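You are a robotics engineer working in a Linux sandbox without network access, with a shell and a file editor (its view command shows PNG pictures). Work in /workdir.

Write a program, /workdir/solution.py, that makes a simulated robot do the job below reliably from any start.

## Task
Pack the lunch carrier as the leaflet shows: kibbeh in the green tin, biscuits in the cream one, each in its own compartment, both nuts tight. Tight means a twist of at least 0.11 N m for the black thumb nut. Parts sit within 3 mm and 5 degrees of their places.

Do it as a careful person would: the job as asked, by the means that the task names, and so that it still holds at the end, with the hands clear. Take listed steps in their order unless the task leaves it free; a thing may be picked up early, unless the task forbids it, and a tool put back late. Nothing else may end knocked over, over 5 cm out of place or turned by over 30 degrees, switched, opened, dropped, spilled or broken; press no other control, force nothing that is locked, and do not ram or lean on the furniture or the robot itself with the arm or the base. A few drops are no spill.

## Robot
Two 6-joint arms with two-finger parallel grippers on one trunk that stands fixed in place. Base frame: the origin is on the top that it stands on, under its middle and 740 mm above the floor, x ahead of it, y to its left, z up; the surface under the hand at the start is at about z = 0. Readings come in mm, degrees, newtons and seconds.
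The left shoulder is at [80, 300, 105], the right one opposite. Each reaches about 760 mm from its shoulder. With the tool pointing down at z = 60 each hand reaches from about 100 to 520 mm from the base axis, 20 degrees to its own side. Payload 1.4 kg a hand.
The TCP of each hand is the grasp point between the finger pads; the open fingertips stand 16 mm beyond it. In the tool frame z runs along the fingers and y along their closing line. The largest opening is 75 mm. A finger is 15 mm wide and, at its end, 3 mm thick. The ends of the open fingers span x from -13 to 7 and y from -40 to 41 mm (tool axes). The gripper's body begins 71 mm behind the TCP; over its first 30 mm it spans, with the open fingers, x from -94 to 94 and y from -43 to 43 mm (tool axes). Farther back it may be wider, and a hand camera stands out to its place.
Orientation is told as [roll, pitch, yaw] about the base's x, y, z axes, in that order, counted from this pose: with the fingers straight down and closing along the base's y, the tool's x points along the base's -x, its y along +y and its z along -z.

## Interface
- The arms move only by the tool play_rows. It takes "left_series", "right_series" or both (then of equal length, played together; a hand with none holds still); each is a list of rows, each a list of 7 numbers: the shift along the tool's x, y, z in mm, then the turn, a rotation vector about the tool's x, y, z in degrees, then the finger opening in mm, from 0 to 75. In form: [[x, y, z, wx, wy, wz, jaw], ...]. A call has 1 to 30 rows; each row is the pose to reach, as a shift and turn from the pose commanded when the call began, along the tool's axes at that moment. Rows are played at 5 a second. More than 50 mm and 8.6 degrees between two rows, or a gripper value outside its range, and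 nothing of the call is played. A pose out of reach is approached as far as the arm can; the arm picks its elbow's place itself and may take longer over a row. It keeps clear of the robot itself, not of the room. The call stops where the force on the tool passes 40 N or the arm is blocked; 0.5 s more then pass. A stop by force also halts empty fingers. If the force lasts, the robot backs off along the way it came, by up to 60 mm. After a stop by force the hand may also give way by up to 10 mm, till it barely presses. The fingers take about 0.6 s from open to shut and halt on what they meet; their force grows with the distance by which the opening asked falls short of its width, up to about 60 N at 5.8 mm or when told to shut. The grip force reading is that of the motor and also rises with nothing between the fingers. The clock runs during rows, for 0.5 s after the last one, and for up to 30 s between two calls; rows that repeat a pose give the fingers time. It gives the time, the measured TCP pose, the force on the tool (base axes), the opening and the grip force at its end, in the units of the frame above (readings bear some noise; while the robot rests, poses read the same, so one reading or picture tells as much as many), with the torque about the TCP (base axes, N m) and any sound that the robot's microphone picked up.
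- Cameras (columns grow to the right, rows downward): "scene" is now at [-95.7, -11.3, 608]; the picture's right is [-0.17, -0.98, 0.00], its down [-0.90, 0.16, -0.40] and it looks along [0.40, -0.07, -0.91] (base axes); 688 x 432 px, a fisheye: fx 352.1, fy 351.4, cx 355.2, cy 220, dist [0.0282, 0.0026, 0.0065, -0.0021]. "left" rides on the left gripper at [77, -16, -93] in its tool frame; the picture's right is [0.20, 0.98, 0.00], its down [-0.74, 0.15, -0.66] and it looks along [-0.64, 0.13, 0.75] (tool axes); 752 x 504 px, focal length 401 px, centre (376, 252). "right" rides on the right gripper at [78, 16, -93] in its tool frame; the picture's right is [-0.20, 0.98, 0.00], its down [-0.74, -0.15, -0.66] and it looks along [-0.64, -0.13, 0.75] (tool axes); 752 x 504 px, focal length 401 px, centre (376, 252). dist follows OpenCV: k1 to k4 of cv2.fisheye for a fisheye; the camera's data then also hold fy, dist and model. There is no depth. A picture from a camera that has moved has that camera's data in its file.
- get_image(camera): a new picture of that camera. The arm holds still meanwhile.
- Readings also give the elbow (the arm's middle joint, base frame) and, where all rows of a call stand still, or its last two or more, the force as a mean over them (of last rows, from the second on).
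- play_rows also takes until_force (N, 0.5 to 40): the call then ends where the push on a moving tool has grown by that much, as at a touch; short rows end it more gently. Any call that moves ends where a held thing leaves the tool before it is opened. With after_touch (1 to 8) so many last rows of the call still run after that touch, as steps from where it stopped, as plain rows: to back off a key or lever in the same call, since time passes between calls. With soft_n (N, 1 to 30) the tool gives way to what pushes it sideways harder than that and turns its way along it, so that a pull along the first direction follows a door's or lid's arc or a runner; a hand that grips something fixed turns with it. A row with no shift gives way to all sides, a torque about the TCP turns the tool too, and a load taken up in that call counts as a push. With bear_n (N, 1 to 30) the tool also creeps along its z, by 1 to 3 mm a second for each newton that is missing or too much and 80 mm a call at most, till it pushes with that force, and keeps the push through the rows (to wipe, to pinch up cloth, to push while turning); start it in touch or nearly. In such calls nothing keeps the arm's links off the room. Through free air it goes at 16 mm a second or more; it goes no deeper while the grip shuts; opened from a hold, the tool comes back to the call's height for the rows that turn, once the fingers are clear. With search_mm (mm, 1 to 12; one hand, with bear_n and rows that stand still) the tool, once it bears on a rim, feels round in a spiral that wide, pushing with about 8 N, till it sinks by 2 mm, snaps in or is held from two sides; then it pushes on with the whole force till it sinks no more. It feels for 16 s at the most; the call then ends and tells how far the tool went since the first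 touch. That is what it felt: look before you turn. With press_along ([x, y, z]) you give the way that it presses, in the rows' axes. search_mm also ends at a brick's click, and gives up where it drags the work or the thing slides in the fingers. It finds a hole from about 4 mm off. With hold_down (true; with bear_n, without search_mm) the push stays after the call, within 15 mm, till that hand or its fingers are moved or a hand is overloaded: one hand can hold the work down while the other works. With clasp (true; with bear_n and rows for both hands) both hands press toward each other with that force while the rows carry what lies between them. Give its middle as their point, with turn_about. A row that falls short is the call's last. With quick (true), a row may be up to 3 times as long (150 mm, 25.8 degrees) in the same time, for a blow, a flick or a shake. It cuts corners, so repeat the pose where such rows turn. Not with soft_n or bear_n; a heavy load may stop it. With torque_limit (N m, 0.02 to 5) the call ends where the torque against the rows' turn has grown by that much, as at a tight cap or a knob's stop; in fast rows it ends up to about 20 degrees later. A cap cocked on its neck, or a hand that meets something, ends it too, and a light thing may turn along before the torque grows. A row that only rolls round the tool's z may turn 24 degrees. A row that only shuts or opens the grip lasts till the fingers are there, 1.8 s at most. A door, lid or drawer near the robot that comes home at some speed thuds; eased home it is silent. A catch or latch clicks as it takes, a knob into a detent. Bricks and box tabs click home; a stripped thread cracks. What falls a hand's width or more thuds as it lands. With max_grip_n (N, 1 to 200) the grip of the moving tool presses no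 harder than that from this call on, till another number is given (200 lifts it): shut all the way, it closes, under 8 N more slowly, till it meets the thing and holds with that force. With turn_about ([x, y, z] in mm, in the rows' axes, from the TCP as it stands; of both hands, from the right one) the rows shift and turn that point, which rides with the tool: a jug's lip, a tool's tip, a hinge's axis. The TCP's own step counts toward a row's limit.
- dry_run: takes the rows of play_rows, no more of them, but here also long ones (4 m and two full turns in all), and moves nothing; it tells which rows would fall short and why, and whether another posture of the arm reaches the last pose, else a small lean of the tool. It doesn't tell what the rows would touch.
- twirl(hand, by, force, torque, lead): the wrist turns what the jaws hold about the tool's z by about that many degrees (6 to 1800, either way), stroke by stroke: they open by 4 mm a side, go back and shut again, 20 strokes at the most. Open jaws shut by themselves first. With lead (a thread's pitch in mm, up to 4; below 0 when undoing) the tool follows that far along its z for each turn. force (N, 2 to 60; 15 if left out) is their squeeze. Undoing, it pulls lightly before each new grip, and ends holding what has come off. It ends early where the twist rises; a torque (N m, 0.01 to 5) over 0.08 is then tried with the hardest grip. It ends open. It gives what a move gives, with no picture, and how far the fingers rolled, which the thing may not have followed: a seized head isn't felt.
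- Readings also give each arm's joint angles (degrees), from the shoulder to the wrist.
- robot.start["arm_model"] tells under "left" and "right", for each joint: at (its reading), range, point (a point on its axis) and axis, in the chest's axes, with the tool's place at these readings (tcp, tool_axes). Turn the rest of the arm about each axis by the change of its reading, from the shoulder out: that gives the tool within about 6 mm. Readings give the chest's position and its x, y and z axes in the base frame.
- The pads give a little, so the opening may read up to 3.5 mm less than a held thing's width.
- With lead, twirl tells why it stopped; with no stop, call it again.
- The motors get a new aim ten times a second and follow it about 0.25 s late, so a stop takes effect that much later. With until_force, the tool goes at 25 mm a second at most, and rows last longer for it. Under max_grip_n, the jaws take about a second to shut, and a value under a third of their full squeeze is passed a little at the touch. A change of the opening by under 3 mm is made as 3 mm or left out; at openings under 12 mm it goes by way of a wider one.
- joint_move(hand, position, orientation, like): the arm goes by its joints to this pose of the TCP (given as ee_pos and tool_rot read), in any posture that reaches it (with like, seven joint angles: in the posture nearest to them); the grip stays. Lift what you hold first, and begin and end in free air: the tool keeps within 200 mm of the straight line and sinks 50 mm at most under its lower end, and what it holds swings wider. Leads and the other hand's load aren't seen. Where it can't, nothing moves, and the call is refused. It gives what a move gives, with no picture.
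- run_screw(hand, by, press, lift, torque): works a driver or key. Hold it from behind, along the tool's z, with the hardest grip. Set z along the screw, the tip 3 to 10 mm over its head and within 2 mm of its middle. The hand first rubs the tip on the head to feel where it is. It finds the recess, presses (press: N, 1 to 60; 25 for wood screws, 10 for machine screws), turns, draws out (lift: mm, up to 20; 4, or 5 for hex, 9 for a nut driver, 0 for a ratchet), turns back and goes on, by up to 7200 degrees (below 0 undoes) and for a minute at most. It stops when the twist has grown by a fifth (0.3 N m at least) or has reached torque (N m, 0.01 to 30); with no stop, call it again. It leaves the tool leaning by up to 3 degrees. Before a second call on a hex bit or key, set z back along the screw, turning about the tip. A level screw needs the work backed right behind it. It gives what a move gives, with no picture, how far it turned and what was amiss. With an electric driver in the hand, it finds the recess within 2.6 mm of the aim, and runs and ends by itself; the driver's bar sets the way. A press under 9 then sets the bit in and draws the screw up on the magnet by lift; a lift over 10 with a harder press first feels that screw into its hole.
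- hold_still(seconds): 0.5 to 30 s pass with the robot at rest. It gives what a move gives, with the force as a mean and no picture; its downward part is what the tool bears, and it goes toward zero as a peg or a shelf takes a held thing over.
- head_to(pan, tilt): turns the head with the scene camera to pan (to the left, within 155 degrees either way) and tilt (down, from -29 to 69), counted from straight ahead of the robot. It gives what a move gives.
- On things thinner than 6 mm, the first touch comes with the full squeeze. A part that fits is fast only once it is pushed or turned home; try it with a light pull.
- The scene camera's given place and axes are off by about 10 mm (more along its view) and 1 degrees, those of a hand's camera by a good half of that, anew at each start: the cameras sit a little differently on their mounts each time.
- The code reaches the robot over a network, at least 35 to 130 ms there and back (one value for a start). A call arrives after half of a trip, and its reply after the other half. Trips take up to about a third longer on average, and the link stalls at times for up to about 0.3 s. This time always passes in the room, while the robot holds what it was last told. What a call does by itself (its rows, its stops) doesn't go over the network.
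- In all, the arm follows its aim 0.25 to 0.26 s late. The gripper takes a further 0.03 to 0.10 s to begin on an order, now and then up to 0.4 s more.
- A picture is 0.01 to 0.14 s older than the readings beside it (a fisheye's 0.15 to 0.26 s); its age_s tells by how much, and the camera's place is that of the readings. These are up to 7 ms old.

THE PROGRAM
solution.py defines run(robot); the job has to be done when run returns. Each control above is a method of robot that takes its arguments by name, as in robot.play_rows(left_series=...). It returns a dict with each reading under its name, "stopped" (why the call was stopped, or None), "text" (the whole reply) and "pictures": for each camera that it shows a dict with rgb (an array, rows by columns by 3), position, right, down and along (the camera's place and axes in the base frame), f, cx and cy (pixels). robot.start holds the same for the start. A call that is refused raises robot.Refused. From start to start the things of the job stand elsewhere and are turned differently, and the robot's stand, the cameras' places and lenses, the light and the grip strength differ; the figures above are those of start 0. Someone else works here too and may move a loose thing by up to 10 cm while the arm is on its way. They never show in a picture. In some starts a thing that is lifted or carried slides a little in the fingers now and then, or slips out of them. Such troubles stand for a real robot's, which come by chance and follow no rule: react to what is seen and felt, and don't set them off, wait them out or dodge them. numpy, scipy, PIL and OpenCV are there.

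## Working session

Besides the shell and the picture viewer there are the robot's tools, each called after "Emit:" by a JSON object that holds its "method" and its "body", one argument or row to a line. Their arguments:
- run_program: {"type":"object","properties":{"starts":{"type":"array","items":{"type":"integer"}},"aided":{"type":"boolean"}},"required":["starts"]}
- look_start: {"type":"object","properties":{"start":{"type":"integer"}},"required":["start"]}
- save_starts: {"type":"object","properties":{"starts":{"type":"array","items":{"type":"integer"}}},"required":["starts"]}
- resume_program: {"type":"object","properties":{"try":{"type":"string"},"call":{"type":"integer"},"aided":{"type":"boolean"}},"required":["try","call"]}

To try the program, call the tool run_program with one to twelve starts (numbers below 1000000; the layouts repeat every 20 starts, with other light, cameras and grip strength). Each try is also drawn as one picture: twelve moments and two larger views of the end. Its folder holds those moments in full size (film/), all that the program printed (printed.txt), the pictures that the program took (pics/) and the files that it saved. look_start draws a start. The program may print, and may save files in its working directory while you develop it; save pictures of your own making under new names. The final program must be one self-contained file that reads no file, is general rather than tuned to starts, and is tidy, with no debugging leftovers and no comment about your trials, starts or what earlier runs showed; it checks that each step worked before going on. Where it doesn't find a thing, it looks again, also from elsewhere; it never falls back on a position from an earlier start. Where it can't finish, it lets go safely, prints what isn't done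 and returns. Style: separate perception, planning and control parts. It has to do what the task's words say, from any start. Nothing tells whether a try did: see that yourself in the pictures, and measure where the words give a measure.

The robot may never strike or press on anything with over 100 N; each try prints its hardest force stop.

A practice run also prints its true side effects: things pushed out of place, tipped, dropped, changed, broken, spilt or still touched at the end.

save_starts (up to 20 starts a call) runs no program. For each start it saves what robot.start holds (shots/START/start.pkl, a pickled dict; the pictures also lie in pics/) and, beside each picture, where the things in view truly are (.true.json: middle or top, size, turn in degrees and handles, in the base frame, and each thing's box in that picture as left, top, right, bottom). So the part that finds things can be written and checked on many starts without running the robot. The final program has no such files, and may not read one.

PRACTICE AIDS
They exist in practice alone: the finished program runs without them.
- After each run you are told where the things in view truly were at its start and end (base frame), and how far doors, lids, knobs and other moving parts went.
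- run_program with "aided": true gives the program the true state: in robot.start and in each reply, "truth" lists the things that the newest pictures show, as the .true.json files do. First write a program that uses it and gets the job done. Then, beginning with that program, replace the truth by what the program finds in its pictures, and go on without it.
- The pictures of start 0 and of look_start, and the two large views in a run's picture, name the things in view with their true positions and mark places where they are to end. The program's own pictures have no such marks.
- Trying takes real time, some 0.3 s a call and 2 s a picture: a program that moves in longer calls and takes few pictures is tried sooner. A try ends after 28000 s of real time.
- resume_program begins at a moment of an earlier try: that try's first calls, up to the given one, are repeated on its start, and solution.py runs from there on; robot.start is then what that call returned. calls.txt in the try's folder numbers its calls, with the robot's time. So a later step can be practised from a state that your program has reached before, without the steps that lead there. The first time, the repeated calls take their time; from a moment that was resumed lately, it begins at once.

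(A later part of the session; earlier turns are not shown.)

```bash
cd /workdir && ls -la . src dev exp
```

```text
.:
total 64
drwxr-xr-x  9 agent agent  4096 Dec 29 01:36 .
drwxr-xr-x 22 root  root   4096 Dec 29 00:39 ..
drwxr-xr-x  2 agent agent  4096 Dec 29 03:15 dev
drwxr-xr-x  2 agent agent  4096 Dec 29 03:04 exp
-rwxr-xr-x  1 agent agent   185 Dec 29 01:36 mkexp.sh
drwxr-xr-x  2 agent agent  4096 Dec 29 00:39 pics
drwxr-xr-x 34 agent agent  4096 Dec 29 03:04 runs
drwxr-xr-x 62 agent agent  4096 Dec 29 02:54 shots
-rw-r--r--  1 agent agent 14394 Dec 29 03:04 solution.py
drwxr-xr-x  2 agent agent  4096 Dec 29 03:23 src
drwxr-xr-x  3 agent agent  4096 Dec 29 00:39 start0

dev:
total 108
drwxr-xr-x 2 agent agent 4096 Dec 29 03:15 .
drwxr-xr-x 9 agent agent 4096 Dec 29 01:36 ..
-rw-r--r-- 1 agent agent 1234 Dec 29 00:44 base0.py
-rw-r--r-- 1 agent agent 5004 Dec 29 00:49 base1.py
-rw-r--r-- 1 agent agent 1617 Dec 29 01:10 cal0.pkl
-rw-r--r-- 1 agent agent 1594 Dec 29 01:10 cal0.py
-rw-r--r-- 1 agent agent 1585 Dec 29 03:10 core.py
-rw-r--r-- 1 agent agent  848 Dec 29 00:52 crop.py
-rw-r--r-- 1 agent agent 1045 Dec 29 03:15 dataset.py
-rw-r--r-- 1 agent agent 1323 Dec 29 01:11 devlog.py
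-rw-r--r-- 1 agent agent 8039 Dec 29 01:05 dims.py
-rw-r--r-- 1 agent agent 1426 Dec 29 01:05 errfit.py
-rw-r--r-- 1 agent agent 3309 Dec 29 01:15 exparm.py
-rw-r--r-- 1 agent agent 2669 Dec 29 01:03 finger.pkl
-rw-r--r-- 1 agent agent 2703 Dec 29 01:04 finger3.pkl
-rw-r--r-- 1 agent agent 5187 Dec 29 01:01 finger_ba.py
-rw-r--r-- 1 agent agent 4827 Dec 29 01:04 finger_ba2.py
-rw-r--r-- 1 agent agent  717 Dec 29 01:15 logs.py
-rw-r--r-- 1 agent agent 1482 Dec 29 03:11 oldviews.py
-rw-r--r-- 1 agent agent  494 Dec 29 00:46 sheet.py
-rw-r--r-- 1 agent agent 1181 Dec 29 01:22 show.py
-rw-r--r-- 1 agent agent  739 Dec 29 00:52 showlog.py
-rw-r--r-- 1 agent agent 2112 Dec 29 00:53 vis0.py

exp:
total 84
drwxr-xr-x 2 agent agent 4096 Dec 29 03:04 .
drwxr-xr-x 9 agent agent 4096 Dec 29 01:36 ..
-rw-r--r-- 1 agent agent 1670 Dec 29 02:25 common.py
-rw-r--r-- 1 agent agent  613 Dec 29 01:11 e1.py
-rw-r--r-- 1 agent agent 1353 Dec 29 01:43 e10.py
-rw-r--r-- 1 agent agent  482 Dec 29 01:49 e11.py
-rw-r--r-- 1 agent agent 1222 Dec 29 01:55 e12.py
-rw-r--r-- 1 agent agent  613 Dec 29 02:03 e13.py
-rw-r--r-- 1 agent agent 1224 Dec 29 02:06 e14.py
-rw-r--r-- 1 agent agent 1719 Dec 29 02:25 e15.py
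-rw-r--r-- 1 agent agent  982 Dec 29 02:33 e16.py
-rw-r--r-- 1 agent agent 1099 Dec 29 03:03 e17.py
-rw-r--r-- 1 agent agent 1815 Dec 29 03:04 e18.py
-rw-r--r-- 1 agent agent  900 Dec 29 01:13 e2.py
-rw-r--r-- 1 agent agent  586 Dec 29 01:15 e3.py
-rw-r--r-- 1 agent agent 1529 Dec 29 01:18 e4.py
-rw-r--r-- 1 agent agent 3116 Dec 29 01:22 e5.py
-rw-r--r-- 1 agent agent  465 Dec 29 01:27 e6.py
-rw-r--r-- 1 agent agent  970 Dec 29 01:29 e7.py
-rw-r--r-- 1 agent agent  759 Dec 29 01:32 e8.py
-rw-r--r-- 1 agent agent 1510 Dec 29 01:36 e9.py

src:
total 64
drwxr-xr-x 2 agent agent  4096 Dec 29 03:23 .
drwxr-xr-x 9 agent agent  4096 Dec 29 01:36 ..
-rw-r--r-- 1 agent agent  6378 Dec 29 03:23 a_geometry.py
-rw-r--r-- 1 agent agent 11289 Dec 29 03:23 b_models.py
-rw-r--r-- 1 agent agent 10937 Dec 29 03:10 c_vision.py
-rw-r--r-- 1 agent agent 13360 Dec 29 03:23 d_survey.py
-rw-r--r-- 1 agent agent  7733 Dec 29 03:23 e_calibration.py
```

```bash
cd /workdir && cat src/a_geometry.py src/b_models.py
```

```text
"""Packs the lunch carrier: two filled tins, lid, handle and two tight thumb nuts.

Lengths are in mm and angles in degrees. A pose is a 4x4 matrix in the robot's base frame.
A part's own frame has its origin in the middle of its underside and its x along the posts' line.
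"""
import functools
import itertools
import types
from dataclasses import dataclass

import cv2
import numpy as np
from scipy.optimize import least_squares
from scipy.spatial import ConvexHull

# ======================================================================================
# Geometry
# ======================================================================================

UP = np.array([0.0, 0.0, 1.0])
TOOL_DOWN = np.diag([-1.0, 1.0, -1.0])
SIDES = ("left", "right")


def rotation(vector):
    """Rotation matrix of a rotation vector."""
    return cv2.Rodrigues(np.radians(np.asarray(vector, float)))[0]


def rotation_vector(matrix):
    return np.degrees(cv2.Rodrigues(np.ascontiguousarray(matrix))[0].ravel())


def about_x(angle):
    return rotation([angle, 0, 0])


def about_y(angle):
    return rotation([0, angle, 0])


def about_z(angle):
    return rotation([0, 0, angle])


def pose_of(turn=None, place=(0, 0, 0)):
    pose = np.eye(4)
    if turn is not None:
        pose[:3, :3] = turn
    pose[:3, 3] = place
    return pose


def shift(x=0.0, y=0.0, z=0.0):
    return pose_of(place=(x, y, z))


def twist(step):
    """Pose of a shift (first three numbers) and a rotation vector (last three)."""
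    return pose_of(rotation(step[3:6]), step[:3])


def untwist(pose):
    return np.concatenate([pose[:3, 3], rotation_vector(pose[:3, :3])])


def inverse(pose):
    return pose_of(pose[:3, :3].T, -pose[:3, :3].T @ pose[:3, 3])


def apply(pose, points):
    return np.asarray(points, float) @ pose[:3, :3].T + pose[:3, 3]


def length(vectors):
    return np.linalg.norm(vectors, axis=-1)


def unit(vectors):
    return vectors / (length(vectors)[..., None] + 1e-12)


def wrap(angle, period=360.0):
    return (angle + period / 2) % period - period / 2


def bearing(vector):
    return float(np.degrees(np.arctan2(vector[1], vector[0])))


def yaw_of(pose):
    return bearing(pose[:3, 0])


def tilt_of(pose):
    return float(np.degrees(np.arccos(np.clip(pose[2, 2], -1, 1))))


def upright(place, yaw=0.0):
    return pose_of(about_z(yaw), place)


def turned_about(pose, point, vector):
    """The pose after a rotation about a point, both given in the base frame."""
    turn = rotation(vector)
    return pose_of(turn, point - turn @ point) @ pose


def gap_between(first, second):
    """Distance and angle between two poses."""
    step = untwist(inverse(first) @ second)
    return length(step[:3]), length(step[3:])


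def blend(first, second, share):
    """The pose a share of the straight way from one pose to another."""
    return first @ twist(share * untwist(inverse(first) @ second))


def tool_turn(yaw, pitch=0.0, roll=0.0):
    """Tool orientation: fingers down, leaned away from the hand camera by pitch, turned by yaw."""
    return about_z(yaw) @ about_y(-pitch) @ about_x(roll) @ TOOL_DOWN


class Kinematics:
    """One arm's chain: turntable, three joints in a plane, a sideways wrist joint and the roll."""

    UPPER_ARM, FOREARM, WRIST_LINK, ELBOW_BEND, SHOULDER_OFFSET = 264.0, 252.3, 74.0, 13.76, 20.0
    WRIST_TO_TCP = np.array([44.0, 0.0, 166.2])
    LOW = np.array([-148.0, -88.0, 24.0, -88.0, 2.0, -118.0])
    HIGH = np.array([173.0, 118.0, 175.0, 88.0, 178.0, 118.0])

    def __init__(self, side):
        self.sign = 1 if side == "left" else -1
        self.base = np.array([60.0, 300.0 * self.sign, 105.0])

    def joint_places(self, joints):
        """Shoulder, elbow, forearm's end and wrist centre."""
        slopes = np.radians(np.cumsum(joints[1:4]) - [0, self.ELBOW_BEND, 0])
        links = np.array([self.UPPER_ARM, self.FOREARM, self.WRIST_LINK])
        out = self.SHOULDER_OFFSET + np.concatenate([[0], np.cumsum(links * np.sin(slopes))])
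        up = np.concatenate([[0], np.cumsum(links * np.cos(slopes))])
        azimuth = np.radians(-self.sign * joints[0])
        return self.base + np.stack([out * np.cos(azimuth), out * np.sin(azimuth), up], 1)

    def forward(self, joints):
        turn = (about_z(-self.sign * joints[0]) @ about_y(np.sum(joints[1:4]) - 180)
                @ about_x(self.sign * (joints[4] - 90)) @ about_z(self.sign * joints[5]) @ TOOL_DOWN)
        return pose_of(turn, self.joint_places(joints)[3] + turn @ self.WRIST_TO_TCP)

    def solve(self, pose):
        """Joint angles for a tool pose, or None if it is too far; the limits are not checked."""
        wrist = pose[:3, 3] - pose[:3, :3] @ self.WRIST_TO_TCP - self.base
        azimuth = bearing(wrist)
        local = about_z(-azimuth) @ pose[:3, :3]
        sideways = np.degrees(np.arcsin(np.clip(local[1, 2], -1, 1)))
        slope = np.degrees(np.arctan2(local[0, 2], local[2, 2])) % 360
        out = np.hypot(*wrist[:2]) - self.SHOULDER_OFFSET - self.WRIST_LINK * np.sin(np.radians(slope))
        up = wrist[2] - self.WRIST_LINK * np.cos(np.radians(slope))
        cosine = ((out ** 2 + up ** 2 - self.UPPER_ARM ** 2 - self.FOREARM ** 2)
                  / (2 * self.UPPER_ARM * self.FOREARM))
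        if abs(cosine) > 1:
            return None
        bend = np.arccos(cosine)
        shoulder = np.degrees(np.arctan2(out, up) - np.arctan2(self.FOREARM * np.sin(bend),
                                                               self.UPPER_ARM + self.FOREARM * cosine))
        elbow = np.degrees(bend) + self.ELBOW_BEND
        roll = bearing(((about_y(slope - 180) @ about_x(sideways)).T @ local @ TOOL_DOWN)[:, 0])
        return np.array([-self.sign * azimuth, shoulder, elbow, slope - shoulder - elbow,
                         90 + self.sign * sideways, self.sign * roll])

    def margin(self, joints):
        """How far the nearest joint is from its limit; below zero when out of reach."""
        if joints is None:
            return -99.0
        return float(min(np.min(joints - self.LOW), np.min(self.HIGH - joints)))


def nominal_camera_mount(side):
    """Pose of a hand camera (x right, y down, z along its view) in the tool frame, as designed."""
    swing = about_z(-11.73 if side == "left" else 11.73)
    return pose_of(swing @ about_y(-41.0) @ about_z(90.0), swing @ [79.15, 0.0, -93.5])


# ======================================================================================
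# Models of the things and of the robot
# ======================================================================================

def turned(profile, x=0.0):
    """Corners of a body of revolution about an upright axis, from pairs of radius and height."""
    count = max(12, int(np.pi / np.arccos(1 - 0.08 / max(radius for radius, _ in profile))))
    angles = np.arange(count) * 2 * np.pi / count
    return np.array([(x + radius * np.cos(angle), radius * np.sin(angle), z)
                     for radius, z in profile for angle in angles])


def cylinder(radius, low, high, x=0.0):
    return turned([(radius, low), (radius, high)], x)


def box(xs, ys, zs):
    return np.array(list(itertools.product(xs, ys, zs)), float)


def rod(start, end, radius, count=12):
    """Corners of a round bar between two points."""
    across = np.linalg.svd(np.subtract(end, start)[None])[2][1:]
    angles = np.arange(count) * 2 * np.pi / count
    ring = radius * np.stack([np.cos(angles), np.sin(angles)], 1) @ across
    return np.concatenate([ring + start, ring + end])


class Solid:
    """A convex body given by its corners, perhaps with a convex hollow that opens on its faces."""

    def __init__(self, corners, hollow=None):
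        self.hull = ConvexHull(corners)
        self.corners = corners
        self.planes = np.unique(self.hull.equations.round(5), axis=0)
        self.middle = (corners.min(0) + corners.max(0)) / 2
        self.radius = length(corners - self.middle).max()
        self.hollow = None if hollow is None else Solid(hollow)

    def distance(self, points):
        """How far points are outside, or at least that far; below zero inside."""
        outside = (points @ self.planes[:, :3].T + self.planes[:, 3]).max(-1)
        return outside if self.hollow is None else np.maximum(outside, -self.hollow.distance(points))

    def passage(self, eye, rays, grow):
        """The shares of each ray at which it enters and leaves the body."""
        rates = rays @ self.planes[:, :3].T
        shares = (grow - self.planes[:, :3] @ eye - self.planes[:, 3]) / np.where(rates == 0, 1e-9, rates)
        return np.where(rates < 0, shares, 0).max(1), np.where(rates >= 0, shares, 1).min(1)

    def hides(self, eye, rays, grow):
        enters, leaves = self.passage(eye, rays, grow)
        hidden = enters < leaves
        if self.hollow is not None:
            first, last = self.hollow.passage(eye, rays, 0.3 + abs(grow))
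            hidden &= (first > enters) | (last < leaves)
        return hidden

    def ridges(self):
        """Each edge as its two ends and the outward normals of the two faces that meet there."""
        found = []
        for body in filter(None, (self, self.hollow)):
            faces, corners = body.hull.equations, body.hull.simplices
            flush = np.abs(faces[:, None] - self.planes).max(2).min(1) < 1e-3
            normals = np.where(flush[:, None], 1, -1) * faces[:, :3]
            for first, slot in itertools.product(range(len(faces)), range(3)):
                second = body.hull.neighbors[first, slot]
                if first < second and normals[first] @ normals[second] < 0.9999:
                    found.append([*body.corners[np.delete(corners[first], slot)], normals[first], normals[second]])
        return np.array(found)


class Shape:
    """A union of solids, with points along its edges for matching pictures and for keeping clear."""

    SPACING = 4.0

    def __init__(self, *solids):
        self.solids = [solid if isinstance(solid, Solid) else Solid(solid) for solid in solids]
        self.corners = np.concatenate([solid.corners for solid in self.solids])
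        self.middle = (self.corners.min(0) + self.corners.max(0)) / 2
        self.radius = length(self.corners - self.middle).max()

    def edges(self):
        """Rows of a point, the stretch of edge it stands for and the two normals there."""
        kept = []
        for solid in self.solids:
            rows = np.array([[start + (index + 0.5) / count * (end - start), (end - start) / count, first, second]
                             for start, end, first, second in solid.ridges()
                             for count in [int(np.ceil(length(end - start) / self.SPACING))]
                             for index in range(count)])
            for other in self.solids:
                if other is not solid:
                    probes = rows[:, :1] + 0.3 * rows[:, 2:] - 0.1 * rows[:, :1:-1]
                    rows = rows[other.distance(probes).min(1) > 0]
            kept.append(rows)
        return np.concatenate(kept)

    def cloud(self):
        """Surface points about 3 mm apart."""
        points = np.concatenate([self.edges[:, 0], self.corners])
        return points[np.unique(np.round(points / 3.5), axis=0, return_index=True)[1]]

    def edges_seen_from(self, eye):
        """Points and stretches of the edges that face an eye, and which of them are outlines."""
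        points, stretches, normals = self.edges[:, 0], self.edges[:, 1], self.edges[:, 2:]
        facing = (np.einsum("nfi,ni->nf", normals, eye - points) > 0).sum(1)
        sharp = (normals[:, 0] * normals[:, 1]).sum(1) < 0.5
        seen = (facing == 1) | (sharp & (facing == 2))
        return points[seen], stretches[seen], facing[seen] == 1

    def hides(self, eye, points, grow):
        """Which points the shape, grown by a margin, hides from an eye."""
        rays = points - eye
        directions = unit(rays)
        hidden = np.zeros(len(points), bool)
        for solid in self.solids:
            offset = solid.middle - eye
            near = offset @ offset - (directions @ offset) ** 2 < (solid.radius + 2 * abs(grow)) ** 2
            near &= ~hidden
            if near.any():
                hidden[near] = solid.hides(eye, rays[near], grow)
        return hidden

    def distance(self, points):
        """How far each point is from the shape, at least."""
        return np.min([solid.distance(points) for solid in self.solids], 0)


POST_X, POST_TOP, LID_TOP, THREAD_START = 78.0, 112.0, 92.0, 103.9
ENDS = (1, -1)


def frame_shape():
    return Shape(cylinder(63, 0, 8), box((-88, 88), (-11, 11), (0, 8)),
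                 *[turned([(3, 8), (3, POST_TOP - 0.8), (2.2, POST_TOP)], end * POST_X) for end in ENDS])


def tin_shape():
    return Shape(Solid(cylinder(60, 0, 40), cylinder(57, 4, 40)),
                 box((-57, 57), (-1.5, 1.5), (4, 13.5)), box((-1.5, 1.5), (-57, 57), (4, 13.5)),
                 *[Solid(cylinder(9, 22, 34, end * POST_X), cylinder(4, 22, 34, end * POST_X)) for end in ENDS],
                 *[box((end * 59, end * 71), (-6, 6), (24, 32)) for end in ENDS])


def lid_shape():
    return Shape(cylinder(55, 0, 6), cylinder(60, 6, 9), cylinder(10.5, 9, 28))


def handle_shape():
    solids = [rod((-24, 0, 46), (24, 0, 46), 8, 24)]
    for end in ENDS:
        solids += [Solid(cylinder(11, 0, 6, end * POST_X), cylinder(3.7, 0, 6, end * POST_X)),
                   box((end * 35.5, end * 73), (-9.4, 9.4), (0, 6)),
                   rod((end * 42, 0, 5), (end * 33, 0, 44), 3), rod((end * 34, 0, 46), (end * 23, 0, 46), 3)]
    return Shape(*solids)


def nut_shape():
    return Shape(Solid(cylinder(13, 8, 19), cylinder(3.3, 8, 19)), Solid(cylinder(7, 0, 8), cylinder(3.3, 0, 8)))


def kibbeh_shape():
    return Shape(turned([(12, 0), (15.5, 1.5), (17, 5), (17, 21), (15.5, 24.5), (12, 26)]))


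def biscuit_shape():
    return Shape(turned([(15, 0), (17, 4), (17, 10), (15, 17), (10.5, 23), (5, 25.7), (1, 26)]))


FINGER_TIP = np.concatenate([box((-7, 6), (0, 2.5), [15]), box((-14, 6), (0, 4.5), [5]), box((-35, 6), (0, 9), [-18])])
FINGER_ROOT = np.concatenate([box((-35, 6), (0, 9), [-18]), box((-54, 6), (0, 18), [-39]),
                              box((-70, 6), (0, 25), [-55, -71])])
HAND_BODY = [Solid(box((-94, 94), (-43, 43), (-101, -71))), Solid(rod((-44, 0, -100), (-44, 0, -200), 42, 8)),
             Solid(box((-40, 100), (-36, 36), (-135, -76)))]


@functools.lru_cache(maxsize=None)
def finger_shape(gap):
    return Shape(*[(piece + [0, gap / 2, 0]) * [1, end, 1] for piece in (FINGER_TIP, FINGER_ROOT) for end in ENDS])


HAND = Shape(*HAND_BODY)


def arm_shape(kinematics, joints):
    """The stand and the links of an arm, somewhat thicker than they are, in the base frame."""
    places = kinematics.joint_places(joints)
    links = [rod(start - 40 * unit(end - start), end + 45 * unit(end - start), 58, 8)
             for start, end in zip(places, places[1:])]
    return Shape(box((15, 105), kinematics.base[1] + np.array([-105, 105]), (0, 12)),
                 rod(kinematics.base * [1, 1, 0], kinematics.base, 55, 8), *links)


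MAST = Shape(cylinder(58, 0, 14), rod((0, 0, 0), (-14, 0, 55), 48, 8), rod((0, 0, 0), (-150, 0, 570), 28, 8))


def disc_points(radii, z):
    return np.array([(radius * np.cos(angle), radius * np.sin(angle), z)
                     for radius in radii for angle in np.radians(np.arange(0, 360, 30))])


@dataclass(eq=False)
class Kind:
    """What a sort of thing looks like.

    tint is its colour against the table's wood, as logarithms of brightness, red over green and green
    over blue; patch holds points that show this colour, and spot the radii within which and beyond
    which it is seen and not seen from above. turns are the yaws at which it looks the same.
    """
    name: str
    count: int
    shape: Shape
    tint: tuple
    leeway: tuple
    patch: np.ndarray
    spot: tuple
    turns: tuple = tuple(range(0, 360, 15))
    tilts: tuple = (0,)

    @property
    def round(self):
        return len(self.turns) > 2

    @property
    def small(self):
        return self.shape.radius < 40


FRAME = Kind("frame", 1, frame_shape(), (0.08, -0.21, -0.31), (0.3, 0.08, 0.08), disc_points((20, 45), 8), (52, 75), (0, 180))
GREEN_TIN = Kind("green tin", 1, tin_shape(), (-0.7, -1.3, 0.05), (0.6, 0.5, 0.25), disc_points((20, 45), 28), (52, 85), (0, 180))
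CREAM_TIN = Kind("cream tin", 1, GREEN_TIN.shape, (0.1, -0.17, -0.02), (0.6, 0.045, 0.1), GREEN_TIN.patch, (52, 85), (0, 180))
LID = Kind("lid", 1, lid_shape(), (-0.3, -0.16, -0.24), (0.45, 0.07, 0.09), disc_points((35, 50), 9), (50, 70))
HANDLE = Kind("handle", 1, handle_shape(), (-0.05, 0.35, 0.4), (0.4, 0.2, 0.3), box((-16, -8, 0, 8, 16), (-2, 2), [46]), (7, 30), (0, 180))
KIBBEH = Kind("kibbeh", 4, kibbeh_shape(), (-0.85, 0.4, 0.05), (0.35, 0.13, 0.2), disc_points((4, 8), 13), (13, 28), tilts=(0, 90))
BISCUIT = Kind("biscuit", 4, biscuit_shape(), (0.5, -0.13, -0.03), (0.3, 0.1, 0.2), disc_points((4, 8), 13), (11, 26))
NUT = Kind("nut", 2, nut_shape(), (-1.9, -0.24, -0.43), (0.55, 0.17, 0.2), disc_points((4, 7), 12), (9, 22), tilts=(0, 90, 180))
KINDS = (FRAME, GREEN_TIN, CREAM_TIN, LID, HANDLE, KIBBEH, BISCUIT, NUT)


@dataclass(eq=False)
class Thing:
    kind: Kind
    pose: np.ndarray
    doubt: np.ndarray = None

    @property
    def shape(self):
        return self.kind.shape

    @property
    def middle(self):
        return apply(self.pose, self.shape.middle)

    @property
    def bottom(self):
        return float(apply(self.pose, self.shape.corners)[:, 2].min())
```

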